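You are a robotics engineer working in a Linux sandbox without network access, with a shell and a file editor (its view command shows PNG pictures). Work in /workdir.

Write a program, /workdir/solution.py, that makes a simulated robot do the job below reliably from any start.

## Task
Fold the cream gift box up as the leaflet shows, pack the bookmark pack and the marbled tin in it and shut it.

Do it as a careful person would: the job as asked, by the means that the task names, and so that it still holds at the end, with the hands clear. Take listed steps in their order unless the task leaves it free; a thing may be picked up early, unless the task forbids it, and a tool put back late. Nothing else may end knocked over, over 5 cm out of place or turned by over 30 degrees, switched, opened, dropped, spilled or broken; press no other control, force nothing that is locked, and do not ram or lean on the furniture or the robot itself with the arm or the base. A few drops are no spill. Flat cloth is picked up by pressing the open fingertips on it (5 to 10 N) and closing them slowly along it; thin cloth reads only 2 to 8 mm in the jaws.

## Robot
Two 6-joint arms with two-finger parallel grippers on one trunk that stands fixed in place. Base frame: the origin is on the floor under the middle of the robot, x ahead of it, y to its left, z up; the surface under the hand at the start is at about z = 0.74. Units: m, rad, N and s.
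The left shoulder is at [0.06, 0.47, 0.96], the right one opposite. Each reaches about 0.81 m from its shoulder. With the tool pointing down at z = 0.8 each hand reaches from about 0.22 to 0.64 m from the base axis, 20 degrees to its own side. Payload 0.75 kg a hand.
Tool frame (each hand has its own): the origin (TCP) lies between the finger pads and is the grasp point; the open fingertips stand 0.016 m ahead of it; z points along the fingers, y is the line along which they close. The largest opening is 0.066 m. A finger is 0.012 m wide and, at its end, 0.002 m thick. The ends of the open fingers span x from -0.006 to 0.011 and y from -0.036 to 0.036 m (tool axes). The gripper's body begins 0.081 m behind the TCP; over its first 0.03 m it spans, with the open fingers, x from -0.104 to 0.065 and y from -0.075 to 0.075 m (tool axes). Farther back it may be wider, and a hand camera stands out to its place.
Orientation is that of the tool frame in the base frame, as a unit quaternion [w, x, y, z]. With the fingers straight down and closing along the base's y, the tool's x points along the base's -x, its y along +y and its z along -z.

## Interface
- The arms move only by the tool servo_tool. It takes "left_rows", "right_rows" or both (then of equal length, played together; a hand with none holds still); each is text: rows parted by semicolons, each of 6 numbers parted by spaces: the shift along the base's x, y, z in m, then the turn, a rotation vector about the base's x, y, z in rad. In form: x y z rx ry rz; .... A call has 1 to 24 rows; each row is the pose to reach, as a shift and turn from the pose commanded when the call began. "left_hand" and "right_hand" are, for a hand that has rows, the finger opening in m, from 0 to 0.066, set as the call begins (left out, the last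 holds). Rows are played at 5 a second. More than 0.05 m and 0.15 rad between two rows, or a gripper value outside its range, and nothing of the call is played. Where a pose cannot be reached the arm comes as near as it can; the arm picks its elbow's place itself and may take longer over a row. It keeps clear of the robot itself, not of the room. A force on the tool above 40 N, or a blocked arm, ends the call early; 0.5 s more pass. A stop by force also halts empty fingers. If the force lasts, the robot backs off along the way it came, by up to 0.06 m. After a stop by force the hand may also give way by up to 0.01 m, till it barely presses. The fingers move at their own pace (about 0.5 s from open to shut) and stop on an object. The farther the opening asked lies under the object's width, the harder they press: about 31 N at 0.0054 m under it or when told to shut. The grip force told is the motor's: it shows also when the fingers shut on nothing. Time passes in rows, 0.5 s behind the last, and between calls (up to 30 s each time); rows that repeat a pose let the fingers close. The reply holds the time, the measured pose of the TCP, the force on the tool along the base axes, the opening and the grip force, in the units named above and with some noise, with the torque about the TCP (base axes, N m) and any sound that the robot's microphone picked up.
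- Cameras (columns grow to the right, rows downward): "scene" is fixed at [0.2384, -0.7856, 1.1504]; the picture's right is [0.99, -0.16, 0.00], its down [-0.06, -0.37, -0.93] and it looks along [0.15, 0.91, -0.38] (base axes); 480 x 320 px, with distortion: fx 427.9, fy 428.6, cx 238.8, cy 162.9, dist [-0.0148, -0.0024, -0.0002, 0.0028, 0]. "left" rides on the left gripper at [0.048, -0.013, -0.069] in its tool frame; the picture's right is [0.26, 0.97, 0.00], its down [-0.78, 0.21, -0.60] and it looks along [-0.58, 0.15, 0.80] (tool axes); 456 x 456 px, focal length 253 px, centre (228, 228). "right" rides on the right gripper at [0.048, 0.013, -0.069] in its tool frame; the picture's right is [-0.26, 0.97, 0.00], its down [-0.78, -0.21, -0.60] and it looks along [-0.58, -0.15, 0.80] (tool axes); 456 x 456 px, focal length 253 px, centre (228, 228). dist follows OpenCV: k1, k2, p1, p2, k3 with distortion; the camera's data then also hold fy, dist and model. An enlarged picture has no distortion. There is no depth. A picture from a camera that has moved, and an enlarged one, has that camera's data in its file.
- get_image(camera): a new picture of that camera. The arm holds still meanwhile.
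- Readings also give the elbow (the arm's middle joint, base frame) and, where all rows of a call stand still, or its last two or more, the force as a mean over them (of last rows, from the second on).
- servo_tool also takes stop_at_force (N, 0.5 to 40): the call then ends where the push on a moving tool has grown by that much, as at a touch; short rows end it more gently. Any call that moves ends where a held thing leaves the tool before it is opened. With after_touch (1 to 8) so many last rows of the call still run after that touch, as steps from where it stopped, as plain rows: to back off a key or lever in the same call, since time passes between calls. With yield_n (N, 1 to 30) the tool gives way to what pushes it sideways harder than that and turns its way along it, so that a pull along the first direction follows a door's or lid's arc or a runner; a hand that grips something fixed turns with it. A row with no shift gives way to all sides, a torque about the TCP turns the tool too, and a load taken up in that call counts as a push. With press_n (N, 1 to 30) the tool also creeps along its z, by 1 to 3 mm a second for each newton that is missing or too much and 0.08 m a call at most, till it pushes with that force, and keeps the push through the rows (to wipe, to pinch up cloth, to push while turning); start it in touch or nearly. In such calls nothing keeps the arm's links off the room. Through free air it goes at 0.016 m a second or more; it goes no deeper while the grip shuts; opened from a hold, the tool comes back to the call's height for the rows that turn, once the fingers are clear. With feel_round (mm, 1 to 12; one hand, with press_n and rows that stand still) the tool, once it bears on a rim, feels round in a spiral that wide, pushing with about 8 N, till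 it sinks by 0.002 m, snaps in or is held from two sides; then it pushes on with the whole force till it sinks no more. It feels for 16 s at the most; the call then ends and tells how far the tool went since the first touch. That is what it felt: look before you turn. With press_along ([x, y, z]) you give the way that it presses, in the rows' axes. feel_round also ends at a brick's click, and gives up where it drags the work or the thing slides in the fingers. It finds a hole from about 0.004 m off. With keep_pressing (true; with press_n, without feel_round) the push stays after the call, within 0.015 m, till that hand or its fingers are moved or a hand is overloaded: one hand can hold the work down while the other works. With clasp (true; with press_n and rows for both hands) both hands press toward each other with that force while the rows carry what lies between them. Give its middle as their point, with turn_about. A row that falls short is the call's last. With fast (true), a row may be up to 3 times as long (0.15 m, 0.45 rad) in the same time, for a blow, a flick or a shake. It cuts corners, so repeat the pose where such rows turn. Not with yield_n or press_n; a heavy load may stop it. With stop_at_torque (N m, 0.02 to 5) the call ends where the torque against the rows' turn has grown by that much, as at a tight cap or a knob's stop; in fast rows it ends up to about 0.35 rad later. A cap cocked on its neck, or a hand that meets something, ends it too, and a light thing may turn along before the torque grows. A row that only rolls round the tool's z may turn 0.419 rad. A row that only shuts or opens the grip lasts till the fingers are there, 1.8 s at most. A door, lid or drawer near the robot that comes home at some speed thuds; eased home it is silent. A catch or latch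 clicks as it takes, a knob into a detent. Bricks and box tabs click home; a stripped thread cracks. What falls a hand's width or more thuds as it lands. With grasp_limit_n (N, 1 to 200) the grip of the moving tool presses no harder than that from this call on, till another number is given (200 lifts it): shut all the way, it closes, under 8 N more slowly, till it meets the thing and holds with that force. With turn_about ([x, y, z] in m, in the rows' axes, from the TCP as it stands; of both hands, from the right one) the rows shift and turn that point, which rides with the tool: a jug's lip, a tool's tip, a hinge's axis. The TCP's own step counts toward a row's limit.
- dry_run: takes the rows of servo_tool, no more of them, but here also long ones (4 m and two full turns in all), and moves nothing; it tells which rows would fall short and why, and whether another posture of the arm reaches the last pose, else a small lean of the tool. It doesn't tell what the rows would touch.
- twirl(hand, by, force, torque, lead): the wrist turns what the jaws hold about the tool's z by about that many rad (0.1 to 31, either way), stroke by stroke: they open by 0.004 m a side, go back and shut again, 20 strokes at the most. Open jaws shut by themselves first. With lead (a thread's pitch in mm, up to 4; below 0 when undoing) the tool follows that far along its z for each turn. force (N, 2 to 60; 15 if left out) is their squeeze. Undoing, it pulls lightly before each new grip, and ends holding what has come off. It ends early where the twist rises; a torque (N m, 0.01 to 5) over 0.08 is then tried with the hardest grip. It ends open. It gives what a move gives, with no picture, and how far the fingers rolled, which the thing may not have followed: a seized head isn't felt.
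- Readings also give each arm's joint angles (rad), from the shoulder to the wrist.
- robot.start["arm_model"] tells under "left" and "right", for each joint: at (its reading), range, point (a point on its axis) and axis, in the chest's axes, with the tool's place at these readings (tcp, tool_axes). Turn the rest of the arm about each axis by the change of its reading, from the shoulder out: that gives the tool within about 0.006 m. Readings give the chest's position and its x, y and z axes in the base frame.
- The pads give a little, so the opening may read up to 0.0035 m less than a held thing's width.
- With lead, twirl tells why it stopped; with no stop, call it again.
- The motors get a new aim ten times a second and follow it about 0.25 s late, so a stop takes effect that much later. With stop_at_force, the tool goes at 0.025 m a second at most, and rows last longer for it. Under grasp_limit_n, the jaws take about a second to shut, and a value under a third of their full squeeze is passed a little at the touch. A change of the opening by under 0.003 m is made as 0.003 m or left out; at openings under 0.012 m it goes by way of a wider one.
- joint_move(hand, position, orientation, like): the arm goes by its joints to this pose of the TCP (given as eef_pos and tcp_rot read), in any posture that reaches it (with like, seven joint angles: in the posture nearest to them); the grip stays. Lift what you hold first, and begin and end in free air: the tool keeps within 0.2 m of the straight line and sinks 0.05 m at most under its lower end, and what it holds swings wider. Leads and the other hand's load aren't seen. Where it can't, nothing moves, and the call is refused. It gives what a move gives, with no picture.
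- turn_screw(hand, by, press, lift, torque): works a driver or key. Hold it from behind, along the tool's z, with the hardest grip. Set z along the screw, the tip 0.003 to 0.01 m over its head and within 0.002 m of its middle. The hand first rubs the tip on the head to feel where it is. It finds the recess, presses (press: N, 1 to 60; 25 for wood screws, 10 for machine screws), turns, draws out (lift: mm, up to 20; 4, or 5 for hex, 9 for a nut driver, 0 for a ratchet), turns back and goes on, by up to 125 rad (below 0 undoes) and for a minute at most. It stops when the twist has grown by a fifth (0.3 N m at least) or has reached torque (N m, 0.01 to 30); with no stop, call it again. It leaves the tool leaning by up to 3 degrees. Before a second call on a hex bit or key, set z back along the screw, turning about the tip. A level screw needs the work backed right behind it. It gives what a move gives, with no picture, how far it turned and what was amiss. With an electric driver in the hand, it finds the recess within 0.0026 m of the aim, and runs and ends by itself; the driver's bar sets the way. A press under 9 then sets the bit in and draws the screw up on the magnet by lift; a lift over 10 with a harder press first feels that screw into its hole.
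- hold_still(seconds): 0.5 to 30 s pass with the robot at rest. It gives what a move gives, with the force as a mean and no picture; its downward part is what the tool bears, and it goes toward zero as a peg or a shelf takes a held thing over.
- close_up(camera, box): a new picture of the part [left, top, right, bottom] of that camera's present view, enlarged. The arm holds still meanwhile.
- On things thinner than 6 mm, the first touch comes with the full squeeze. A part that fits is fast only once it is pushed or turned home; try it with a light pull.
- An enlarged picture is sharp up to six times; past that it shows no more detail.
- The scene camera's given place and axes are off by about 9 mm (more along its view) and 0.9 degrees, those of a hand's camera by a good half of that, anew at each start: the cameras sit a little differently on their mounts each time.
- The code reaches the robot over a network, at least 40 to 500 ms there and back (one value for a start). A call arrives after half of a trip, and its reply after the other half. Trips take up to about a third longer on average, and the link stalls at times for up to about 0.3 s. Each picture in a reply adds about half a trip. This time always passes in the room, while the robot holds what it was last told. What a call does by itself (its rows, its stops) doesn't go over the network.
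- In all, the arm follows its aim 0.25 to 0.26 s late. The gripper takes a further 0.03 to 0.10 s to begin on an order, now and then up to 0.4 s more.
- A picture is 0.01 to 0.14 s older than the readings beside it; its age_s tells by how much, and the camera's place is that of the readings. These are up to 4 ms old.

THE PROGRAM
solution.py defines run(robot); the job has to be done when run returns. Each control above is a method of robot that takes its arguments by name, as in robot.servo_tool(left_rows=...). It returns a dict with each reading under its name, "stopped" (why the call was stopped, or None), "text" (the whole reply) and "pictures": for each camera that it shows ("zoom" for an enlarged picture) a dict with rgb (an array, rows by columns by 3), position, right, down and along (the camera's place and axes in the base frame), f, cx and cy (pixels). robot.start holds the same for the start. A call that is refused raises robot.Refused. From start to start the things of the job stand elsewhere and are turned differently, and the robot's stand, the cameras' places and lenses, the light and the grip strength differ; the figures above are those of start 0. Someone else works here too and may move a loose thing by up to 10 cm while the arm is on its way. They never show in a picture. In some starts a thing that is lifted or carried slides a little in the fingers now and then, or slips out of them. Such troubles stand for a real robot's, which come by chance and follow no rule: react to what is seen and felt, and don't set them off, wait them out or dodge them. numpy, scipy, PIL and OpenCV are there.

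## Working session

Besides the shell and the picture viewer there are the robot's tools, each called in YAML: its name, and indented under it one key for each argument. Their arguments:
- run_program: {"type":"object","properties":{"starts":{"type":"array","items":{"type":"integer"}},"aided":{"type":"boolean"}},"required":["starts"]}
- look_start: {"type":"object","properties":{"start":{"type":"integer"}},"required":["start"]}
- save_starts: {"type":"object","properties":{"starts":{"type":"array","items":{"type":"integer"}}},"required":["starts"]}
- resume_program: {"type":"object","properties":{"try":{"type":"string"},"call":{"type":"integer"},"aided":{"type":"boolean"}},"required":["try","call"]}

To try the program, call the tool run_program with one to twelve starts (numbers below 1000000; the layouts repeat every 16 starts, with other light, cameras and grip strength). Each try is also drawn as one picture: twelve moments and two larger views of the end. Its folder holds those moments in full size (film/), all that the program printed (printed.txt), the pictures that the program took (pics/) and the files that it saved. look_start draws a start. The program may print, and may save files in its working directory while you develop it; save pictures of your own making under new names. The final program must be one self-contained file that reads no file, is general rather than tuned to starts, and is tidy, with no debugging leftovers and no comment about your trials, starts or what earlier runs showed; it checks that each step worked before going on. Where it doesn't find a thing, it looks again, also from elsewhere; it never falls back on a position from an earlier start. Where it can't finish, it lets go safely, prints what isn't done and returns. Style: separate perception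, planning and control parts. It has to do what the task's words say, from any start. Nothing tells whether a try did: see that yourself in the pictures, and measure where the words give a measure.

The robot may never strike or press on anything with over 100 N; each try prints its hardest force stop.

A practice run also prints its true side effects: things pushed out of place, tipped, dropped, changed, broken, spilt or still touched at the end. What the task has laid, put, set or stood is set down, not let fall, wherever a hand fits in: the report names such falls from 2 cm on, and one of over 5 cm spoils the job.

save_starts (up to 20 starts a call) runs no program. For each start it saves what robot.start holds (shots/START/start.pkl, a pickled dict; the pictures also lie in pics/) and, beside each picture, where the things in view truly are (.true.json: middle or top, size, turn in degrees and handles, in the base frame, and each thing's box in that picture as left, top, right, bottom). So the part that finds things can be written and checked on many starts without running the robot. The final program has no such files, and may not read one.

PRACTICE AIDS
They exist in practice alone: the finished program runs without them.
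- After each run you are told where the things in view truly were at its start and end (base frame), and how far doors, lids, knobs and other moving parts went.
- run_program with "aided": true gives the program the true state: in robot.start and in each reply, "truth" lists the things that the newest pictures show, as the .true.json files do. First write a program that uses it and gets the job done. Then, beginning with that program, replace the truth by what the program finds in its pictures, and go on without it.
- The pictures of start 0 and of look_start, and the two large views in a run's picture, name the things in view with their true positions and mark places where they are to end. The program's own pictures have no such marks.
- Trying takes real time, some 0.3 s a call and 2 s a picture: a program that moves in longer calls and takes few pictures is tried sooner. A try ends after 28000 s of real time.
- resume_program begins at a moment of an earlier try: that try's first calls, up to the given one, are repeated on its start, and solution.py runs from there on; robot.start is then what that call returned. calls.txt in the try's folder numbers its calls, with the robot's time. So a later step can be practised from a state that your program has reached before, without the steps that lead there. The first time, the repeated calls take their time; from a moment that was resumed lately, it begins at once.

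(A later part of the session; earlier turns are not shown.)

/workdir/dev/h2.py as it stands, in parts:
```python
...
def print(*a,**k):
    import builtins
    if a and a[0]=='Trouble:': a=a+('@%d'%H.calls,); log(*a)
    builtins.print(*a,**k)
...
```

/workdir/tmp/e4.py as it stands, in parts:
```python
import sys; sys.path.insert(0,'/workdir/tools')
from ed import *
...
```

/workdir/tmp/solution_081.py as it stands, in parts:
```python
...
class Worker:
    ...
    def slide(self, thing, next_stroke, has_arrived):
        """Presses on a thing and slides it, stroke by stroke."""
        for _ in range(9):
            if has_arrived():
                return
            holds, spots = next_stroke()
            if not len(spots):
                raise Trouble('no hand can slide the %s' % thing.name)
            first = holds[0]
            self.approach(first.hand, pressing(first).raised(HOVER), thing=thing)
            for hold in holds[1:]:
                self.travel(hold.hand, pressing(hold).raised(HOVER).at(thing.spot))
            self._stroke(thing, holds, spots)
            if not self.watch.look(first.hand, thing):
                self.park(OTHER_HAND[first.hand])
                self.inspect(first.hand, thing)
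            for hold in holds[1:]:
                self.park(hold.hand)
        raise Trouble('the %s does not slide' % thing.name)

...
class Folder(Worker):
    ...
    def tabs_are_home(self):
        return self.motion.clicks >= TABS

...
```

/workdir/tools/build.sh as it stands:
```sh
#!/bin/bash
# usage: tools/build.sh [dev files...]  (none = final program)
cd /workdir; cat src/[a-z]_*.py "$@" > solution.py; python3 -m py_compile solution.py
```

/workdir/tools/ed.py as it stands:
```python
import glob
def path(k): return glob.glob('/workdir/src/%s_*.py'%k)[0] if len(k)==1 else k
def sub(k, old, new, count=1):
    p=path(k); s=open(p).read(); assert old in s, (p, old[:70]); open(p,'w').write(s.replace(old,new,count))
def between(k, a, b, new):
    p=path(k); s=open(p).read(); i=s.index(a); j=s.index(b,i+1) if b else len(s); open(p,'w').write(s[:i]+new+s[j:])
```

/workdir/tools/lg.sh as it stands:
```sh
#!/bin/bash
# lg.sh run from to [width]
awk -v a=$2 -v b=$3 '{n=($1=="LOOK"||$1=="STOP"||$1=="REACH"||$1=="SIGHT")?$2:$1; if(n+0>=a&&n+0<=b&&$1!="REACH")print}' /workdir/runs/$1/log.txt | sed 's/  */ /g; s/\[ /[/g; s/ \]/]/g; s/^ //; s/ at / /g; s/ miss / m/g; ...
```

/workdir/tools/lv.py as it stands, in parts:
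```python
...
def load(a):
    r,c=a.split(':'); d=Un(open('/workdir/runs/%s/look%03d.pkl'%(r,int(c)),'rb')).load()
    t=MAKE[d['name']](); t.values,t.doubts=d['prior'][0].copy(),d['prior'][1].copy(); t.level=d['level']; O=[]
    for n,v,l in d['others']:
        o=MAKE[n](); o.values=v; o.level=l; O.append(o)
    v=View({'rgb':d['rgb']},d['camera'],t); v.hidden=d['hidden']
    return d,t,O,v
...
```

View /workdir/tmp/pv.png

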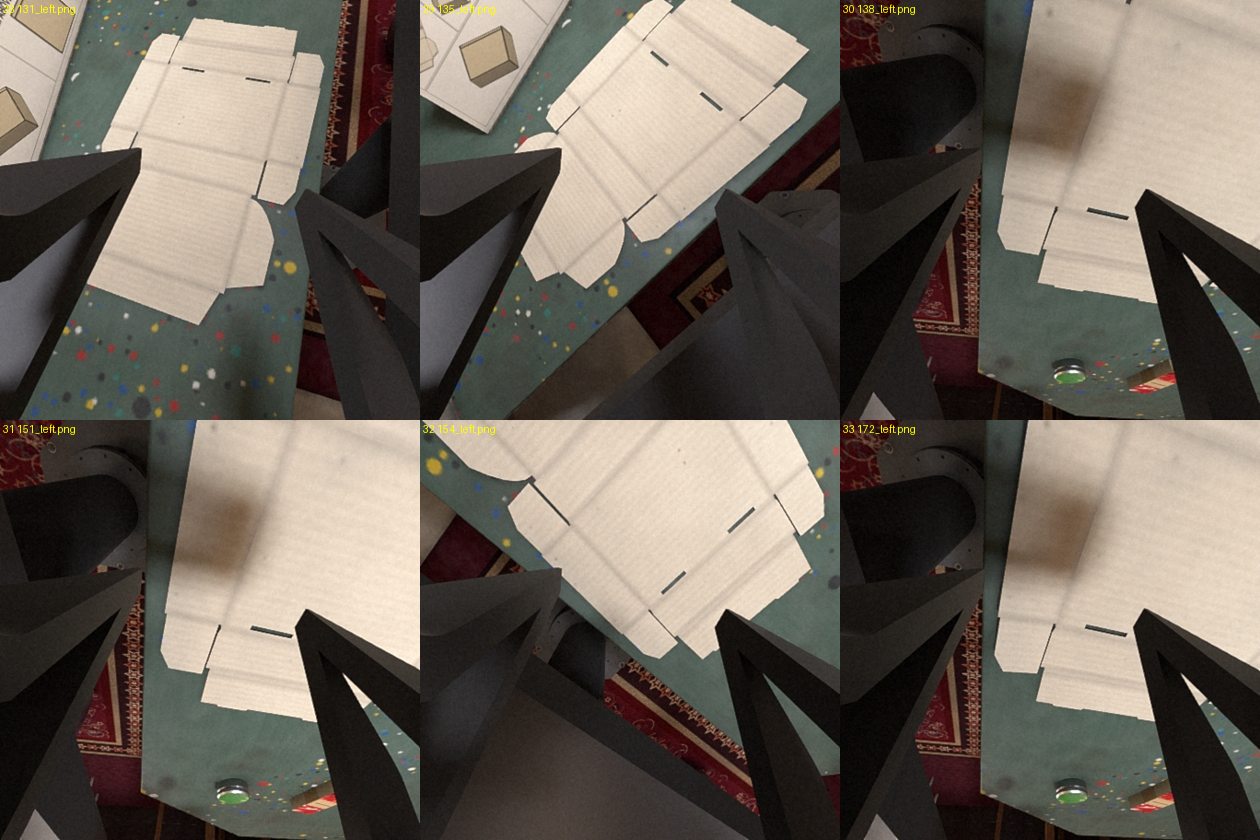

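```bash
cd /workdir && cat > solution.py <<'EOF'
def run(robot):
    s = robot.start
    print(s.get('stopped'), {k: s[k] for k in s if k.startswith('left_') and k.split('_')[1] in ('eef', 'tcp', 'ft', 'width', 'finger', 'wrist')})
EOF
grep -n "def claw_station" -A12 src/d_planning.py; grep -n "^class Station" -A32 src/d_planning.py | cut -d- -f2-; grep -n "^CLAW_SITES" -B28 -A10 src/d_planning.py | cut -d- -f2-
```

```text
244:def claw_station(usual, name):
245-    site = CLAW_SITES[name]
246-    stances = (14, -2.5, WIDE), (24, 25, 50), (site.claws[-1].inset, site.claws[-1].roll, 25)
247-    return Station(usual, [('left', claw_aim(site, *stance)) for stance in stances], [claw_aim(site, 14, 0, 0).tip])
248-
249-
250-def held_station(usual, hold, hand, aims):
251-    return Station(usual, [(hold.hand, pressing(hold))] + [(hand, goal) for goal in aims],
252-                   [np.add(hold.point, [side, 0, 0]) for side in (-30, 30)])
253-
254-
255-def ear_station(usual, hold, names):
256-    aims = [ear_aim(EARS[name], angle) for name in names for angle in range(0, 161, 20)]
208:class Station:
    """What a piece of work asks of the box's spot: reach for the hands, and table under them."""

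    SPOTS = grid(range(340, 521, 10), range(-80, 241, 10), range(-20, 21, 5))

    def __init__(self, usual, aims, presses):
        self.usual, self.aims, self.presses = np.array(usual), aims, np.array(presses, float)

    def strain(self, spots, box, ground, margin=0.):
        spots = np.atleast_2d(spots)
        total = sum(strain(hand, [goal for name, goal in self.aims if name == hand], spots, ground, margin)
                    for hand in HANDS)
        total += excess(margin + 8 - ground.support(to_world(spots, self.presses))).max(1)
        total += excess(margin + OVERHANG_MARGIN - ground.support(to_world(spots, BLANK_MIDDLE)))[:, 0]
        return total + excess(margin + 5 - ground.clearance(to_world(spots, box.corners()))).max(1)

    def suits(self, box, ground, margin=0.):
        near = abs(wrapped(box.spot[2])) < 25 and np.linalg.norm(box.spot[:2] - self.usual) < 150
        return near and self.strain(box.spot, box, ground, margin)[0] < 1

    def costs(self, box, ground):
        return 5 * self.strain(self.SPOTS, box, ground, 10) + 20 * self.strain(self.SPOTS, box, ground)


def best_spot(stations, box, ground):
    """A spot that suits the first of the stations, and as many of the next ones as can be."""
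    spots, first = Station.SPOTS, stations[0]
    costs = first.costs(box, ground) + np.linalg.norm(spots[:, :2] - first.usual, axis=1) + 3 * abs(spots[:, 2])
    costs += 20 * (abs(wrapped(spots[:, 2] - box.spot[2])) > SLIGHT_TURN)
    later = np.zeros(len(spots))
    for station in stations[1:]:
        later = np.maximum(later, np.minimum(station.costs(box, ground), 80))
        costs += later
# ======================================================================================
# Planning: the hands' gestures, in the box's frame
# ======================================================================================

# One go at folding up a panel that stands at less than `below`: how far the hand rolls, how far
# from the crease its standing finger may be, how far it closes, how hard it pulls inward so that
# a flat panel's edge does not slip, for how many seconds it then pinches the panel far over so
# that the fold sets, and under which opening the rolled hand has lost the edge.
Claw = namedtuple('Claw', 'below roll inset closing pull pinch lost', defaults=(0, 0, 0))
SIDE_CLAWS = (Claw(8, 32, 24, 36, pull=4), Claw(25, 42, 24, 0), Claw(50, 46, 24, 0), Claw(81, 46, 36, 18.3, pinch=4))
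WING_CLAWS = (Claw(12, 38, 24, 28, pull=5), Claw(20, 38, 24, 0), Claw(88, 46, 33, 0, pinch=4))
FLAP_CLAWS = (Claw(12, 38, 24, 28, pull=5), Claw(42, 46, 24, 35))
STRIP_CLAWS = (Claw(3.5, 32, 24, 40, lost=46),)
# Roll, opening and press as a pinch is let go. The fingers outrun the arm and would dig into the
# card, so they open little by little, and the arm gives way to them beforehand.
RELEASE = ((44, 17, 5), (41, 22.5, 4), (38, 27.5, 3), (33, 32.5, 3), (28, 38, 2))

Site = namedtuple('Site', 'creases point outward length claws')
19:CLAW_SITES = {'far side': Site(('far side',), (HALF_WIDTH, 15), (1, 0), 47.2, SIDE_CLAWS),
              'near side': Site(('near side',), (-HALF_WIDTH, 0), (-1, 0), 47.2, SIDE_CLAWS),
              'strip': Site(('rim', 'inner'), (0, -117), (0, -1), 47.3, STRIP_CLAWS),
              'near wing': Site(('near wing',), (-WING_CREASE, 185), (-1, 0), 39, WING_CLAWS),
              'far wing': Site(('far wing',), (WING_CREASE, 185), (1, 0), 39, WING_CLAWS),
              'flap': Site(('flap',), (0, 236.5), (0, 1), FLAP, FLAP_CLAWS)}

Ear = namedtuple('Ear', 'hand x y closing lean')
EARS = {'near back ear': Ear('left', -1, 1, -1, (0, 0)), 'far back ear': Ear('left', 1, 1, -1, (0, 15)),
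        'near front ear': Ear('right', -1, -1, 1, (0, 0)), 'far front ear': Ear('right', 1, -1, 1, (-8, -20))}
```

resume_program:
  try: "081_start128"
  call: 117

```text
start 128: the program ran to its end; ended at 183 s after 0 calls; force stops 1, the hardest at 40 N; side effects: keepsake is still touched; picture: runs/083_start128/film.png
truly, at the start (base frame, m): cream gift box middle [0.37, 0.105, 0.741], turned -176.0 degrees; bookmark pack middle [0.539, -0.246, 0.749], turned 161.0 degrees; cream gift box inside top [0.37, 0.104, 0.743], turned -176.0 degrees; marbled tin middle [0.386, -0.243, 0.75], turned 3.0 degrees; cream gift box right side middle [0.255, 0.097, 0.741], turned to 0.0 degrees (shut 90.0, open 0.0); cream gift box lid flap middle [0.388, -0.15, 0.741], turned to 0.0 degrees (shut 90.0, open 0.0); cream gift box right back ear middle [0.262, 0.008, 0.741], turned to 0.0 degrees (shut 90.0, open 0.0); cream gift box back wall middle [0.377, 0.015, 0.741], turned to -0.0 degrees (shut 90.0, open 0.0); cream gift box right front ear middle [0.249, 0.189, 0.741], turned to -0.0 degrees (shut 90.0, open 0.0); cream gift box lid middle [0.383, -0.07, 0.741], turned to -0.0 degrees (shut 90.0, open 0.0); cream gift box front wall middle [0.364, 0.195, 0.741], turned to -0.0 degrees (shut 90.0, open 0.0); cream gift box right lid wing middle [0.279, -0.08, 0.741], turned to 0.0 degrees (shut 90.0, open 0.0); cream gift box wall top middle [0.362, 0.222, 0.741], turned to -0.0 degrees (shut 90.0, open 0.0); cream gift box left lid wing middle [0.487, -0.065, 0.741], turned to 0.0 degrees (shut 90.0, open 0.0); cream gift box inner wall middle [0.36, 0.248, 0.741], turned to 0.0 degrees (shut 90.0, open 0.0); cream gift box left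 side middle [0.485, 0.113, 0.741], turned to 0.0 degrees (shut 90.0, open 0.0)
truly, at the end (base frame, m): cream gift box middle [0.395, 0.129, 0.741], turned -4.0 degrees; bookmark pack middle [0.539, -0.246, 0.749], turned 161.0 degrees; cream gift box inside top [0.395, 0.13, 0.743], turned -4.0 degrees; marbled tin middle [0.386, -0.243, 0.75], turned 3.0 degrees; cream gift box left side middle [0.28, 0.137, 0.742], turned to 0.1 degrees (shut 90.0, open 0.0); cream gift box left front ear middle [0.273, 0.044, 0.742], turned to 0.1 degrees (shut 90.0, open 0.0); cream gift box left back ear middle [0.286, 0.226, 0.742], turned to 0.3 degrees (shut 90.0, open 0.0); cream gift box front wall middle [0.388, 0.038, 0.742], turned to 0.1 degrees (shut 90.0, open 0.0); cream gift box back wall middle [0.401, 0.219, 0.742], turned to 0.0 degrees (shut 90.0, open 0.0); cream gift box wall top middle [0.386, 0.012, 0.742], turned to -0.2 degrees (shut 90.0, open 0.0); cream gift box inner wall middle [0.385, -0.015, 0.742], turned to 0.3 degrees (shut 90.0, open 0.0); cream gift box left lid wing middle [0.303, 0.314, 0.742], turned to 0.3 degrees (shut 90.0, open 0.0); cream gift box lid middle [0.407, 0.303, 0.742], turned to -0.0 degrees (shut 90.0, open 0.0); cream gift box right side middle [0.509, 0.121, 0.742], turned to 0.3 degrees (shut 90.0, open 0.0); cream gift box right front ear middle [0.503, 0.028, 0.742], turned to 0.1 degrees (shut 90.0, open 0.0); cream gift box right back ear middle [0.515, 0.21, 0.742], turned to 0.2 degrees (shut 90.0, open 0.0)
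truly, parts that move: cream gift box right side turns from 90 (shut) to 0 (open) degrees: 0 at the start, 0 to 0.3 on the way, 0.3 at the end; cream gift box lid flap turns from 90 (shut) to 0 (open) degrees: 0 at the start, 0 to 0.3 on the way, 0.3 at the end; cream gift box right back ear turns from 90 (shut) to 0 (open) degrees: 0 at the start, -0.1 to 0.2 on the way, 0.2 at the end; cream gift box back wall turns from 90 (shut) to 0 (open) degrees: -0 at the start, -0 to 0.1 on the way, 0 at the end; cream gift box right front ear turns from 90 (shut) to 0 (open) degrees: -0 at the start, -0 to 0.3 on the way, 0.1 at the end; cream gift box lid turns from 90 (shut) to 0 (open) degrees: -0 at the start, -0 to -0 on the way, -0 at the end; cream gift box front wall turns from 90 (shut) to 0 (open) degrees: -0 at the start, -0.1 to 0.1 on the way, 0.1 at the end; cream gift box right lid wing turns from 90 (shut) to 0 (open) degrees: 0 at the start, 0 to 0.5 on the way, 0.5 at the end
stopped in row 2 (left hand): the force on the tool passed its limit at 40 N (the readings are from after the stop); the commanded pose is now the measured one {'left_eef_pos': [0.2838, 0.128, 0.7562], 'left_tcp_rot': [0.029, 0.751, 0.66, 0.022], 'left_ft_force': [-0.2, 0.7, 3.3], 'left_wrist_torque': [-0.06, -0.17, 0.06], 'left_width': 0.0601, 'left_finger_force': 6.8}
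```

```bash
cd /workdir && sed -n 1,244p src/e_control.py | grep -v '^\s*$' | sed -n 1,150p; grep -n "^def claw_aim" -A14 src/d_planning.py | cut -d- -f2-
```

```text
# ======================================================================================
# Control
# ======================================================================================
STIFFNESS = np.array([70., 290., 250., 35., 130., 8.])  # of the joints, in N m / rad
DRIFT = np.diag([.003] * 3 + [.006] * 3) ** 2  # of a command that the robot has set anew
ROWS_PER_CALL = 24
FULL_SQUEEZE = 200
def jacobian(hand, joints):
    """How the TCP shifts (in m) and turns with each joint."""
    tcp, _, axes, pivots = arm_frames(hand, joints)
    return np.vstack([np.cross(axes, tcp - pivots).T / 1000, axes.T])
def gravity_torques(hand, joints):
    tcp, turn, axes, pivots = arm_frames(hand, joints)
    centres = np.array([pivots[1:3].mean(0), pivots[2:4].mean(0), tcp - turn @ [10, 0, 115]])
    weights = np.array([7.8, 6.9, 7.4]) * (np.arange(6)[:, None] <= [1, 2, 5])
    return np.einsum('jk,jkn,jn->j', weights, np.cross(centres - pivots[:, None], -UP) / 1000, axes)
def steps_between(first, second, step, turn_step):
    turn = np.linalg.norm(rotvec(second.turn @ first.turn.T)) / DEG
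    return int(np.ceil(max(np.linalg.norm(second.tcp - first.tcp) / step, turn / turn_step, 1)))
def subdivided(starts, ends, step, turn_step):
    """Equally many aims for each hand, from after its start up to its end."""
    count = max(steps_between(starts[hand], ends[hand], step, turn_step) for hand in ends)
    return [{hand: starts[hand].toward(ends[hand], k / count) for hand in ends} for k in range(1, count + 1)]
def swing(hand, start, end, pace):
    """Aims along which all joints turn evenly, by up to `pace` each time, and so stay in their
    ranges. None of them is lower than the straight line."""
    ends = [joints_for(hand, goal.tcp, goal.turn) for goal in (start, end)]
    count = 2 + int(max(np.linalg.norm(end.tip - start.tip) / 200, abs(ends[1] - ends[0]).max(),
                        1.5 * np.linalg.norm(end.turn[:, 2] - start.turn[:, 2])) / pace)
    aims = [aim_of_tool(*tool_pose(hand, joints)) for joints in np.linspace(*ends, count)]
    heights = np.linspace(start.tip[2], end.tip[2], count)
    return [goal.raised(max(0, height - goal.tip[2])) for goal, height in zip(aims, heights)][1:-1] + [end]
class Arm:
    """An arm with soft joints. They stay behind their command by an offset, by sag, by friction
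    and by the load; the arm learns the first three as it moves, and commands that much ahead."""
    def __init__(self, hand, start):
        self.hand = hand
        self.read(start)
        self.eye = HandEye(hand, *tool_pose(hand, self.joints), stated_camera(start['pictures'][hand]))
        self.lag = np.r_[np.zeros(6), 0, -1.5, -3, -10, -20, -2, 2.5, 16, 8, 6, 6, 4] / 1000
        self.covariance = np.diag(np.r_[np.zeros(6), .01, 1.5, 3, 10, 15, 3, 1, 4, 3, 3, 3, 3] / 1000) ** 2
        self.signs, self.trim = np.zeros(6), np.zeros(3)
        self.anchor()
    def read(self, reply):
        turn = Rotation.from_quat(np.roll(reply[self.hand + '_tcp_rot'], -1)).as_matrix()
        self.joints = joints_for(self.hand, 1000 * np.array(reply[self.hand + '_eef_pos']), turn)
        self.opening = 1000 * reply[self.hand + '_width']
        self.is_flipped = reply[self.hand + '_joint angles'][5] < 0
    @property
    def pose(self):
        return aim_of_tool(*self.eye.tool(self.joints)).shifted(self.eye.bias)
    def balls(self):
        """Centres and radii of balls that fill the hand and the arm."""
        tcp, turn, _, pivots = arm_frames(self.hand, self.joints + self.eye.offsets(self.joints))
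        links = np.vstack([np.linspace(pivots[3], pivots[2], 8), np.linspace(pivots[2], pivots[1], 8)])
        return np.vstack([HAND_BALLS[:, :3] @ turn.T + tcp, links]), np.r_[HAND_BALLS[:, 3], np.full(16, 40)]
    def anchor(self):
        """Follows the robot where it drops its command for the measured pose."""
        self.due, self.run, self.goal = self.joints, np.zeros(6), self.pose
        self.command = self._command(self.joints, np.zeros(6), 0)
        self.covariance[:6, :6] += DRIFT
    def fall_short(self, command):
        """Follows the robot where it has come only as near to a command as it can."""
        goal, pose = self.goal, self.pose
        self.command = aim(command.tip + pose.tip - goal.tip, pose.turn @ goal.turn.T @ command.turn)
        self.goal = goal._replace(tip=pose.tip, turn=pose.turn)
        self.covariance[:6, :6] += DRIFT
        if self.is_flipped or np.linalg.norm(pose.tip - goal.tip) > 25:
            raise Trouble('the %s hand does not reach its aim' % self.hand)
    def command_for(self, goal):
        true = joints_for(self.hand, goal.tcp + self.trim - self.eye.bias, goal.turn)
        due = true - self.eye.offsets(true)
        change, self.due = due - self.due, due
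        self.run = np.where(change * self.run >= 0, self.run + change, change)
        turned = abs(self.run) > .0015
        turned[1:3] &= goal.force[2] > -3
        self.signs = np.where(turned, np.sign(self.run), self.signs)
        load = jacobian(self.hand, due).T @ np.r_[goal.force, goal.torque] / STIFFNESS
        return self._command(due, self.signs, load)
    def learn(self, before):
        """Learns from where the joints have come to rest in free air. Those that have hardly
        moved since `before` tell less, as their friction may act either way."""
        if np.linalg.norm(self.pose.tip - self.goal.tip) > 7:
            self.covariance[:6, :6] += 4 * DRIFT
        behind = joints_for(self.hand, self.command.tcp, self.command.turn) - self.joints
        moved = (abs(self.run) > .012) & ((self.joints - before) * self.signs > .008)
        noises = np.array([1.5, 2, 3, 4, 4, 4]) / 1000 + 2 * abs(self.lag[12:]) * ~moved
        for terms, lag, noise in zip(self._lag_terms(self.joints, self.signs), behind, noises):
            gain = self.covariance @ terms / (terms @ self.covariance @ terms + noise ** 2)
            self.lag += gain * (lag - terms @ self.lag)
            self.covariance -= np.outer(gain, terms @ self.covariance)
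    def _command(self, joints, signs, load):
        tcp, turn = tool_pose(self.hand, joints + self._lag_terms(joints, signs)[:, 6:] @ self.lag[6:] + load)
        return aim_of_tool(tcp + 1000 * self.lag[:3], turn @ rotation(self.lag[3:6]))
    def _lag_terms(self, joints, signs):
        forward = jacobian(self.hand, joints)
        inverse = forward.T @ np.linalg.inv(forward @ forward.T + 1e-6 * np.eye(6))
        return np.c_[inverse[:, :3], inverse[:, 3:] @ tool_pose(self.hand, joints)[1],
                     np.diag(gravity_torques(self.hand, joints)), np.diag(signs)]
class Motion:
    """Moves the two arms."""
    def __init__(self, robot):
        self.robot, self.clicks = robot, 0
        self.arms = {hand: Arm(hand, robot.start) for hand in HANDS}
    def call(self, control, **arguments):
        try:
            reply = getattr(self.robot, control)(**arguments)
        except self.robot.Refused as refusal:
            raise Trouble('the robot refused: %s' % refusal)
        if 'left_eef_pos' in reply:
            for arm in self.arms.values():
                arm.read(reply)
        self.clicks += ''.join(re.findall('heard: (.*)', reply['text'])).count('click')
        return reply
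    def move(self, paths, openings=None, step=35., turn_step=8.4, hold=0, squeeze=None, lead=None,
             fast=False, carrying=False):
        """Takes hands through their lists of aims, and stays at the last for `hold` rows.
        With `lead`, that part of what a fingertip then misses is added to its next aims."""
        steps, last = [], {hand: self.arms[hand].goal for hand in paths}
        for k in range(max(map(len, paths.values()))):
            following = {hand: path[min(k, len(path) - 1)] for hand, path in paths.items()}
            steps += subdivided(last, following, step, turn_step)
            last = following
        settings = {hand + '_hand': float(np.clip(opening, 0, WIDE)) / 1000
                    for hand, opening in (openings or {}).items() if opening is not None}
        settings.update({'grasp_limit_n': squeeze} if squeeze else {}, **{'fast': True} if fast else {})
        for hand in paths:
            self.arms[hand].trim *= lead is not None
        steps += [last] * hold
        while steps:
            steps = self._play(steps, settings, carrying)
        for hand in paths:
            arm = self.arms[hand]
            arm.trim = np.clip(arm.trim + (lead or 0) * (last[hand].tip - arm.pose.tip), -12, 12)
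    def _play(self, steps, settings, carrying):
        """Plays steps till they end or the robot cuts a call short, and returns those left over."""
        arms = [self.arms[hand] for hand in steps[0]]
        limits = (148, 25.2) if settings.get('fast') else (49, 8.5)
        rows, owners, states, commands = [], [], [], [{arm.hand: arm.command for arm in arms}]
        for k, goals in enumerate(steps):
            commands.append({arm.hand: arm.command_for(goals[arm.hand]) for arm in arms})
            rows += subdivided(*commands[-2:], *limits)
            owners += [k] * (len(rows) - len(owners))
            states.append({arm.hand: (goals[arm.hand], arm.due, arm.run, arm.signs) for arm in arms})
        for first in range(0, len(rows), ROWS_PER_CALL):
            chunk = rows[first:first + ROWS_PER_CALL]
            texts = {arm.hand + '_rows': ';'.join(self._row(arm.command, row[arm.hand]) for row in chunk)
                     for arm in arms}
            reply = self.call('servo_tool', **texts, **settings)
            cut = reply['stopped'] or ' '.join(re.findall(r'\w+ hand out of reach.*', reply['text']))
56:def claw_aim(site, inset, roll, opening, height=0., press=0., pull=0.):
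    """One finger stands on the card, `inset` from the crease. The other lies beyond the free
    edge, and lifts it as the hand rolls."""
    outward = np.array(site.outward)
    point = [*(site.point - inset * outward), height + 2.5 + 2 * sind(max(roll, 0))]
    return aim(point, hand_turn(abs(outward), -roll * outward), -outward.sum() * opening / 2,
               [*(-pull * outward), -press])


def claw_opening(length, height, standing, roll):
    """The opening at which a rolled claw holds a panel whose edge began at `height`."""
    return standing * cosd(roll) + np.sqrt(max(length ** 2 - (height + standing * sind(roll)) ** 2, 0))


def ear_aim(ear, angle, height=30., outward=0., force=0.):
```

resume_program:
  try: "081_start128"
  call: 116

```text
start 128: the program ran to its end; ended at 182 s after 0 calls; force stops 0; side effects: keepsake is still touched; picture: runs/084_start128/film.png
truly, at the start (base frame, m): cream gift box middle [0.37, 0.105, 0.741], turned -176.0 degrees; bookmark pack middle [0.539, -0.246, 0.749], turned 161.0 degrees; cream gift box inside top [0.37, 0.104, 0.743], turned -176.0 degrees; marbled tin middle [0.386, -0.243, 0.75], turned 3.0 degrees; cream gift box right side middle [0.255, 0.097, 0.741], turned to 0.0 degrees (shut 90.0, open 0.0); cream gift box lid flap middle [0.388, -0.15, 0.741], turned to 0.0 degrees (shut 90.0, open 0.0); cream gift box right back ear middle [0.262, 0.008, 0.741], turned to 0.0 degrees (shut 90.0, open 0.0); cream gift box back wall middle [0.377, 0.015, 0.741], turned to -0.0 degrees (shut 90.0, open 0.0); cream gift box right front ear middle [0.249, 0.189, 0.741], turned to -0.0 degrees (shut 90.0, open 0.0); cream gift box lid middle [0.383, -0.07, 0.741], turned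 to -0.0 degrees (shut 90.0, open 0.0); cream gift box front wall middle [0.364, 0.195, 0.741], turned to -0.0 degrees (shut 90.0, open 0.0); cream gift box right lid wing middle [0.279, -0.08, 0.741], turned to 0.0 degrees (shut 90.0, open 0.0); cream gift box wall top middle [0.362, 0.222, 0.741], turned to -0.0 degrees (shut 90.0, open 0.0); cream gift box left lid wing middle [0.487, -0.065, 0.741], turned to 0.0 degrees (shut 90.0, open 0.0); cream gift box inner wall middle [0.36, 0.248, 0.741], turned to 0.0 degrees (shut 90.0, open 0.0); cream gift box left side middle [0.485, 0.113, 0.741], turned to 0.0 degrees (shut 90.0, open 0.0)
truly, at the end (base frame, m): cream gift box middle [0.396, 0.128, 0.741], turned -4.0 degrees; bookmark pack middle [0.539, -0.246, 0.749], turned 161.0 degrees; cream gift box inside top [0.396, 0.13, 0.743], turned -4.0 degrees; marbled tin middle [0.386, -0.243, 0.75], turned 3.0 degrees; cream gift box left side middle [0.281, 0.136, 0.742], turned to 0.1 degrees (shut 90.0, open 0.0); cream gift box left front ear middle [0.275, 0.044, 0.742], turned to 0.1 degrees (shut 90.0, open 0.0); cream gift box left back ear middle [0.287, 0.226, 0.742], turned to 0.2 degrees (shut 90.0, open 0.0); cream gift box front wall middle [0.389, 0.038, 0.742], turned to 0.1 degrees (shut 90.0, open 0.0); cream gift box back wall middle [0.402, 0.219, 0.741], turned to 0.1 degrees (shut 90.0, open 0.0); cream gift box wall top middle [0.388, 0.012, 0.742], turned to -0.2 degrees (shut 90.0, open 0.0); cream gift box inner wall middle [0.386, -0.015, 0.742], turned to 0.3 degrees (shut 90.0, open 0.0); cream gift box left lid wing middle [0.304, 0.313, 0.742], turned to 0.3 degrees (shut 90.0, open 0.0); cream gift box lid middle [0.408, 0.303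, 0.742], turned to -0.0 degrees (shut 90.0, open 0.0); cream gift box right side middle [0.511, 0.12, 0.742], turned to 0.3 degrees (shut 90.0, open 0.0); cream gift box right front ear middle [0.504, 0.028, 0.742], turned to 0.1 degrees (shut 90.0, open 0.0); cream gift box right back ear middle [0.517, 0.21, 0.742], turned to 0.2 degrees (shut 90.0, open 0.0)
truly, parts that move: cream gift box right side turns from 90 (shut) to 0 (open) degrees: 0 at the start, 0 to 0.3 on the way, 0.3 at the end; cream gift box lid flap turns from 90 (shut) to 0 (open) degrees: 0 at the start, 0 to 0.3 on the way, 0.3 at the end; cream gift box right back ear turns from 90 (shut) to 0 (open) degrees: 0 at the start, -0.1 to 0.2 on the way, 0.2 at the end; cream gift box back wall turns from 90 (shut) to 0 (open) degrees: -0 at the start, -0 to 0.1 on the way, 0.1 at the end; cream gift box right front ear turns from 90 (shut) to 0 (open) degrees: -0 at the start, -0 to 0.3 on the way, 0.1 at the end; cream gift box lid turns from 90 (shut) to 0 (open) degrees: -0 at the start, -0 to -0 on the way, -0 at the end; cream gift box front wall turns from 90 (shut) to 0 (open) degrees: -0 at the start, -0.1 to 0.1 on the way, 0.1 at the end; cream gift box right lid wing turns from 90 (shut) to 0 (open) degrees: 0 at the start, 0 to 0.5 on the way, 0.5 at the end
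None {'left_eef_pos': [0.2826, 0.128, 0.7559], 'left_tcp_rot': [0.027, 0.75, 0.66, 0.021], 'left_ft_force': [1.8, -1.0, 24.5], 'left_wrist_torque': [0.42, -0.37, -0.1], 'left_width': 0.0657, 'left_finger_force': 0.1}
```

```bash
cd /workdir && tools/build.sh && cat > tmp/ed1.py <<'EOF'
import json,numpy as np,cv2,glob
out=[]
for f in ('runs/081_start128/pics/138_left','runs/081_start128/pics/172_left', sorted(glob.glob('runs/082_start128/pics/*.png'))[30][:-4]):
    c=json.load(open(f+'.json')); im=cv2.imread(f+'.png')
    xs=np.arange(.2,.33,.0003); ys=np.arange(.2,.03,-.0003)
    X,Y=np.meshgrid(xs,ys); P=np.stack([X,Y,np.full_like(X,.741)],-1)-c['position']
    z=P@np.array(c['along']); u=P@np.array(c['right'])/z*c['f']+c['cx']; v=P@np.array(c['down'])/z*c['f']+c['cy']
    w=cv2.remap(im,u.astype('f4'),v.astype('f4'),cv2.INTER_LINEAR); w=(255*(w/255.)**.6).astype('u1')
    for x in np.arange(.2,.33,.01): cv2.line(w,(int((x-.2)/.0003),0),(int((x-.2)/.0003),20),(0,255,255),1)
    out.append(w); print(f)
cv2.imwrite('tmp/pv.png',np.hstack(out))
EOF
python3 tmp/ed1.py; grep -n "class Ground" -A32 src/*.py | cut -d- -f3- ; grep -n "def support" -B12 -A10 src/*.py | cut -d- -f3- | head -50
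```

```text
runs/081_start128/pics/138_left
runs/081_start128/pics/172_left
runs/082_start128/pics/137_left
        patches, _ = ndimage.label(table)
        self.table = patches == 1 + np.argmax(np.bincount(patches[table])[1:])
        in_front = (np.cumsum(self.table, 0) == 0) & self.table.any(0)
        patches, _ = ndimage.label(~self.table & ~in_front)
        self.standing = np.isin(patches, patches[-1][patches[-1] > 0])
        depth = lambda area: self.CELL * (ndimage.distance_transform_edt(area) - ndimage.distance_transform_edt(~area))
        self._support, self._clearance = depth(self.table), depth(~self.standing)

    def _read(self, field, points):
        index = np.moveaxis((points[..., :2] - self.CORNER) / self.CELL, -1, 0)
        return ndimage.map_coordinates(field, index, order=1, mode='nearest')

src/c_perception.py:396:    def support(self, points):
        """How far inside the table's edges the points lie."""
        return self._read(self._support, points)

    def clearance(self, points):
        """How far the points lie from anything that stands."""
        return self._read(self._clearance, points)
```

View /workdir/tmp/pv.png

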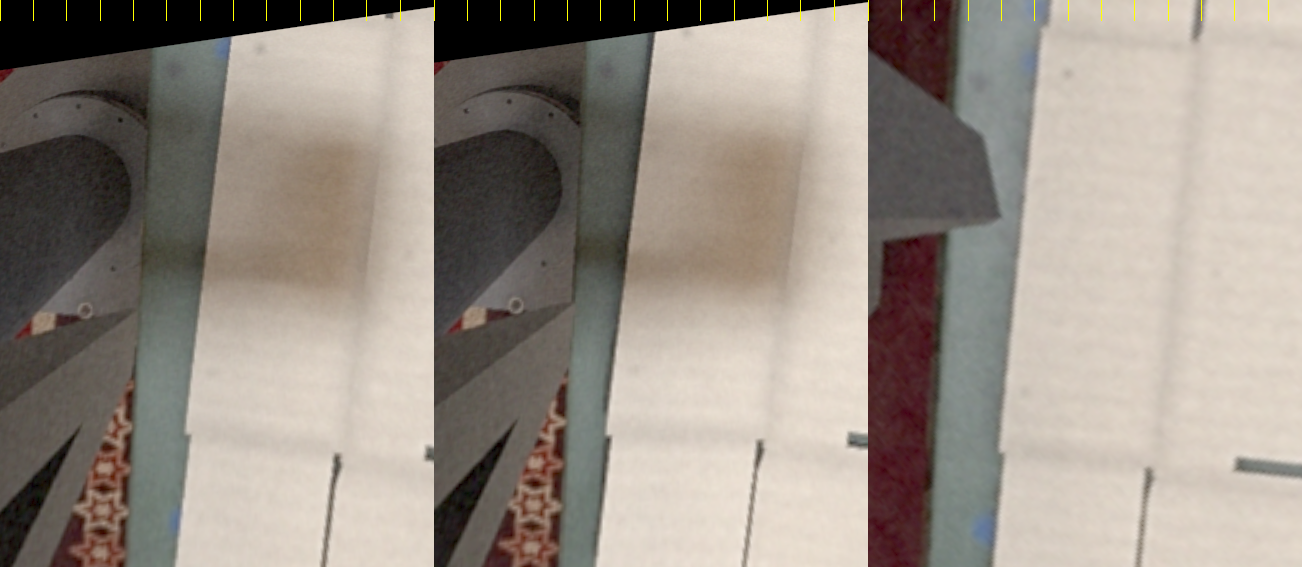

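```bash
cd /workdir && for r in runs/080_start* runs/082_start*; do n=$(basename $r); ab=$(grep "^7 wall" $r/printed.txt | sed 's/.*@\([0-9]*\)-\([0-9]*\).*/\1 \2/'); echo -n "$n: "; tools/lg.sh $n $ab 200 | grep " R " | awk '{for(i=1;i<=NF;i++){if($i~/^w[0-9]/)w=substr($i,2); if($i~/^g[0-9]/)g=substr($i,2)} if(g+0>=10&&w+0>3&&w+0<22)printf "%.0f%s ",w,($0~/heard/?"*":"")}'; echo; done
```

```text
080_start102: 18 12 9 8 9* 9 
080_start108: 18 12 11 9 8* 8 
080_start109: 19 12 9 8 9* 9 
080_start110: 19 11 9 8 9* 9 
080_start111: 19 17 18 17 18 17 17 16 16 12 10 8 9* 9 
080_start112: 18 16 16 13 12 10 8* 8 
080_start113: 18 12 9 8 9* 9 
080_start114: 18 12 10 8 9* 8 
080_start115: 19 16 16 16 16 13 12 10 8* 8 
080_start116: 18 15 15 12 9 8 9* 9 
082_start123: 19 18 18 18 18 18 17 18 18 18 18 17 17 16 16 16 16 13 11 11 9 9 9 9* 9 
082_start128: 18 16 16 16 16 14 14 11 9 8 9* 9 
```

```bash
cd /workdir && python3 - <<'EOF'
import sys; sys.path.insert(0,'/workdir/tools')
from ed import *
sub('h','''        for _ in range(9):
            if self.tabs_are_home() or height < 8:''','''        for _ in range(14):
            if self.tabs_are_home() or height < 8:''')
EOF
tools/build.sh && diff solution.py tmp/solution_081.py; cp -r src src_085; cp solution.py tmp/solution_085.py
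```

```text
1971c1971
<         for _ in range(14):
---
>         for _ in range(9):
```

run_program:
  starts: [129,130,131,132,133,134,135,136,137,138,139,140]

```text
start 129: the program ran to its end; ended at 511 s after 253 calls; force stops 1, the hardest at 40 N; side effects: keepsake is still touched; keepsake flap is still touched; picture: runs/085_start129/film.png
truly, at the start (base frame, m): cream gift box middle [0.377, 0.007, 0.741], turned -35.0 degrees; bookmark pack middle [0.484, -0.275, 0.749], turned 56.0 degrees; cream gift box inside top [0.378, 0.009, 0.743], turned -35.0 degrees; marbled tin middle [0.303, -0.23, 0.75], turned -14.0 degrees; cream gift box left back ear middle [0.335, 0.147, 0.741], turned to 0.0 degrees (shut 90.0, open 0.0); cream gift box left side middle [0.283, 0.074, 0.741], turned to 0.0 degrees (shut 90.0, open 0.0); cream gift box back wall middle [0.429, 0.081, 0.741], turned to -0.0 degrees (shut 90.0, open 0.0); cream gift box left lid wing middle [0.395, 0.213, 0.741], turned to 0.0 degrees (shut 90.0, open 0.0); cream gift box lid middle [0.478, 0.15, 0.741], turned to -0.0 degrees (shut 90.0, open 0.0); cream gift box front wall middle [0.325, -0.067, 0.741], turned to -0.0 degrees (shut 90.0, open 0.0); cream gift box wall top middle [0.309, -0.089, 0.741], turned to -0.0 degrees (shut 90.0, open 0.0); cream gift box right back ear middle [0.523, 0.014, 0.741], turned to 0.0 degrees (shut 90.0, open 0.0); cream gift box right side middle [0.471, -0.059, 0.741], turned to 0.0 degrees (shut 90.0, open 0.0); cream gift box inner wall middle [0.294, -0.11, 0.741], turned to 0.0 degrees (shut 90.0, open 0.0); cream gift box lid flap middle [0.525, 0.216, 0.741], turned to 0.0 degrees (shut 90.0, open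 0.0); cream gift box right lid wing middle [0.565, 0.092, 0.741], turned to 0.0 degrees (shut 90.0, open 0.0)
truly, at the end (base frame, m): cream gift box middle [0.35, 0.331, 0.992], turned 62.0 degrees; bookmark pack middle [0.484, -0.275, 0.749], turned 56.0 degrees; cream gift box inside top [0.349, 0.33, 0.993], turned 62.0 degrees; marbled tin middle [0.303, -0.23, 0.75], turned -14.0 degrees; cream gift box left side middle [0.329, 0.273, 0.917], turned to 83.6 degrees (shut 90.0, open 0.0); cream gift box left front ear middle [0.419, 0.259, 0.903], turned to 1.3 degrees (shut 90.0, open 0.0); cream gift box left back ear middle [0.241, 0.285, 0.927], turned to -11.1 degrees (shut 90.0, open 0.0); cream gift box front wall middle [0.438, 0.317, 0.977], turned to -0.3 degrees (shut 90.0, open 0.0); cream gift box back wall middle [0.263, 0.347, 1.005], turned to -5.2 degrees (shut 90.0, open 0.0); cream gift box wall top middle [0.464, 0.315, 0.972], turned to -38.2 degrees (shut 90.0, open 0.0); cream gift box inner wall middle [0.484, 0.329, 0.961], turned to -7.3 degrees (shut 90.0, open 0.0); cream gift box right side middle [0.372, 0.36, 1.096], turned to 40.7 degrees (shut 90.0, open 0.0); cream gift box right back ear middle [0.284, 0.37, 1.109], turned to 7.5 degrees (shut 90.0, open 0.0); cream gift box lid middle [0.205, 0.401, 0.995], turned to -44.8 degrees (shut 90.0, open 0.0); cream gift box left lid wing middle [0.182, 0.363, 0.901], turned to -1.2 degrees (shut 90.0, open 0.0); cream gift box right front ear middle [0.462, 0.345, 1.081], turned to 0.2 degrees (shut 90.0, open 0.0)
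truly, parts that move: cream gift box left back ear turns from 90 (shut) to 0 (open) degrees: 0 at the start, -26.3 to 0.2 on the way, -11.1 at the end; cream gift box left side turns from 90 (shut) to 0 (open) degrees: 0 at the start, 0 to 145.6 on the way, 83.6 at the end; cream gift box back wall turns from 90 (shut) to 0 (open) degrees: -0 at the start, -14.8 to 3.3 on the way, -5.2 at the end; cream gift box left lid wing turns from 90 (shut) to 0 (open) degrees: 0 at the start, -1.5 to 0.5 on the way, -1.2 at the end; cream gift box lid turns from 90 (shut) to 0 (open) degrees: -0 at the start, -47 to 0.3 on the way, -44.8 at the end; cream gift box front wall turns from 90 (shut) to 0 (open) degrees: -0 at the start, -14.3 to 1.7 on the way, -0.3 at the end; cream gift box wall top turns from 90 (shut) to 0 (open) degrees: -0 at the start, -67.7 to 0.3 on the way, -38.2 at the end; cream gift box right back ear turns from 90 (shut) to 0 (open) degrees: 0 at the start, -1.2 to 8.6 on the way, 7.5 at the end
Trouble: stopped in row 1 (left hand): the force on the tool passed its limit at 40 N (the readings are from after the stop); the commanded pose is now the measured one
Trouble: stopped in row 7 (left hand): the arm was blocked (forearm on something outside); the commanded pose is now the measured one
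Trouble: the box cannot be made out
Trouble: the box cannot be made out
Trouble: the box cannot be made out
Trouble: the box cannot be made out
Trouble: the box cannot be made out
Trouble: the box cannot be made out
Not done: fold the sides up, crease the inner wall, turn the back ears in, turn the front ears in, lock the front wall, fold the wings and the flap up, raise the back wall, pack the bookmark pack, pack the tin, shut the box

start 130: the program ran to its end; ended at 921 s after 581 calls; force stops 1, the hardest at 40 N; side effects: none; picture: runs/085_start130/film.png
truly, at the start (base frame, m): cream gift box middle [0.523, 0.286, 0.741], turned -48.0 degrees; bookmark pack middle [0.488, 0.033, 0.749], turned 137.0 degrees; cream gift box inside top [0.524, 0.287, 0.743], turned -48.0 degrees; marbled tin middle [0.349, 0.045, 0.75], turned -93.0 degrees; cream gift box left front ear middle [0.377, 0.309, 0.741], turned to -0.0 degrees (shut 90.0, open 0.0); cream gift box left side middle [0.445, 0.371, 0.741], turned to 0.0 degrees (shut 90.0, open 0.0); cream gift box front wall middle [0.456, 0.225, 0.741], turned to -0.0 degrees (shut 90.0, open 0.0); cream gift box wall top middle [0.436, 0.207, 0.741], turned to -0.0 degrees (shut 90.0, open 0.0); cream gift box inner wall middle [0.416, 0.189, 0.741], turned to 0.0 degrees (shut 90.0, open 0.0); cream gift box left back ear middle [0.512, 0.431, 0.741], turned to 0.0 degrees (shut 90.0, open 0.0); cream gift box back wall middle [0.589, 0.346, 0.741], turned to -0.0 degrees (shut 90.0, open 0.0); cream gift box left lid wing middle [0.585, 0.483, 0.741], turned to 0.0 degrees (shut 90.0, open 0.0); cream gift box right front ear middle [0.531, 0.138, 0.741], turned to -0.0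 degrees (shut 90.0, open 0.0); cream gift box right side middle [0.6, 0.2, 0.741], turned to 0.0 degrees (shut 90.0, open 0.0); cream gift box lid middle [0.653, 0.403, 0.741], turned to -0.0 degrees (shut 90.0, open 0.0); cream gift box right back ear middle [0.666, 0.261, 0.741], turned to 0.0 degrees (shut 90.0, open 0.0)
truly, at the end (base frame, m): cream gift box middle [0.4, 0.007, 0.741], turned -5.0 degrees; bookmark pack middle [0.366, 0.013, 0.752], turned 175.0 degrees; cream gift box inside top [0.4, 0.009, 0.743], turned -5.0 degrees; marbled tin middle [0.432, 0.007, 0.753], turned -79.0 degrees; cream gift box left back ear middle [0.34, 0.076, 0.765], turned to 89.4 degrees (shut 90.0, open 0.0); cream gift box wall top middle [0.394, -0.056, 0.789], turned to 86.4 degrees (shut 90.0, open 0.0); cream gift box back wall middle [0.406, 0.075, 0.765], turned to 87.3 degrees (shut 90.0, open 0.0); cream gift box front wall middle [0.393, -0.059, 0.765], turned to 89.4 degrees (shut 90.0, open 0.0); cream gift box inner wall middle [0.394, -0.052, 0.766], turned to 92.7 degrees (shut 90.0, open 0.0); cream gift box lid flap middle [0.394, -0.048, 0.77], turned to 87.2 degrees (shut 90.0, open 0.0); cream gift box right back ear middle [0.471, 0.064, 0.765], turned to 89.4 degrees (shut 90.0, open 0.0); cream gift box left lid wing middle [0.313, 0.019, 0.771], turned to 89.1 degrees (shut 90.0, open 0.0); cream gift box lid middle [0.4, 0.014, 0.789], turned to 92.3 degrees (shut 90.0, open 0.0); cream gift box left side middle [0.308, 0.016, 0.765], turned to 89.1 degrees (shut 90.0, open 0.0); cream gift box right lid wing middle [0.486, 0.003, 0.771], turned to 92.5 degrees (shut 90.0, open 0.0); cream gift box right side middle [0.491, -0.001, 0.765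], turned to 89.1 degrees (shut 90.0, open 0.0)
truly, parts that move: cream gift box left front ear turns from 90 (shut) to 0 (open) degrees: -0 at the start, -27.9 to 152.5 on the way, 89.6 at the end; cream gift box left side turns from 90 (shut) to 0 (open) degrees: 0 at the start, -0.1 to 146.7 on the way, 89.1 at the end; cream gift box front wall turns from 90 (shut) to 0 (open) degrees: -0 at the start, -0.2 to 90.9 on the way, 89.4 at the end; cream gift box wall top turns from 90 (shut) to 0 (open) degrees: -0 at the start, -0.2 to 98.3 on the way, 86.4 at the end; cream gift box inner wall turns from 90 (shut) to 0 (open) degrees: 0 at the start, -1.5 to 107.4 on the way, 92.7 at the end; cream gift box left back ear turns from 90 (shut) to 0 (open) degrees: 0 at the start, -27.9 to 162.6 on the way, 89.4 at the end; cream gift box back wall turns from 90 (shut) to 0 (open) degrees: -0 at the start, -5.6 to 90.6 on the way, 87.3 at the end; cream gift box left lid wing turns from 90 (shut) to 0 (open) degrees: 0 at the start, 0 to 160.7 on the way, 89.1 at the end
Trouble: stopped in row 2 (left hand): the force on the tool passed its limit at 40 N (the readings are from after the stop); the commanded pose is now the measured one
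The box is folded, packed and shut.

start 131: the program ran to its end; ended at 979 s after 635 calls; force stops 0; side effects: none; picture: runs/085_start131/film.png
truly, at the start (base frame, m): cream gift box middle [0.452, 0.147, 0.741], turned -165.0 degrees; bookmark pack middle [0.258, -0.233, 0.749], turned -144.0 degrees; cream gift box inside top [0.453, 0.146, 0.743], turned -165.0 degrees; marbled tin middle [0.582, -0.269, 0.75], turned -146.0 degrees; cream gift box right side middle [0.341, 0.117, 0.741], turned to 0.0 degrees (shut 90.0, open 0.0); cream gift box right back ear middle [0.365, 0.03, 0.741], turned to 0.0 degrees (shut 90.0, open 0.0); cream gift box back wall middle [0.476, 0.06, 0.741], turned to -0.0 degrees (shut 90.0, open 0.0); cream gift box right lid wing middle [0.399, -0.052, 0.741], turned to 0.0 degrees (shut 90.0, open 0.0); cream gift box right front ear middle [0.317, 0.206, 0.741], turned to -0.0 degrees (shut 90.0, open 0.0); cream gift box lid middle [0.499, -0.022, 0.741], turned to -0.0 degrees (shut 90.0, open 0.0); cream gift box front wall middle [0.428, 0.234, 0.741], turned to -0.0 degrees (shut 90.0, open 0.0); cream gift box wall top middle [0.421, 0.26, 0.741], turned to -0.0 degrees (shut 90.0, open 0.0); cream gift box inner wall middle [0.414, 0.286, 0.741], turned to 0.0 degrees (shut 90.0, open 0.0); cream gift box lid flap middle [0.52, -0.1, 0.741], turned to 0.0 degrees (shut 90.0, open 0.0); cream gift box left side middle [0.563, 0.178, 0.741], turned to 0.0 degrees (shut 90.0, open 0.0); cream gift box left back ear middle [0.587, 0.091, 0.741], turned to 0.0 degrees (shut 90.0, open 0.0)
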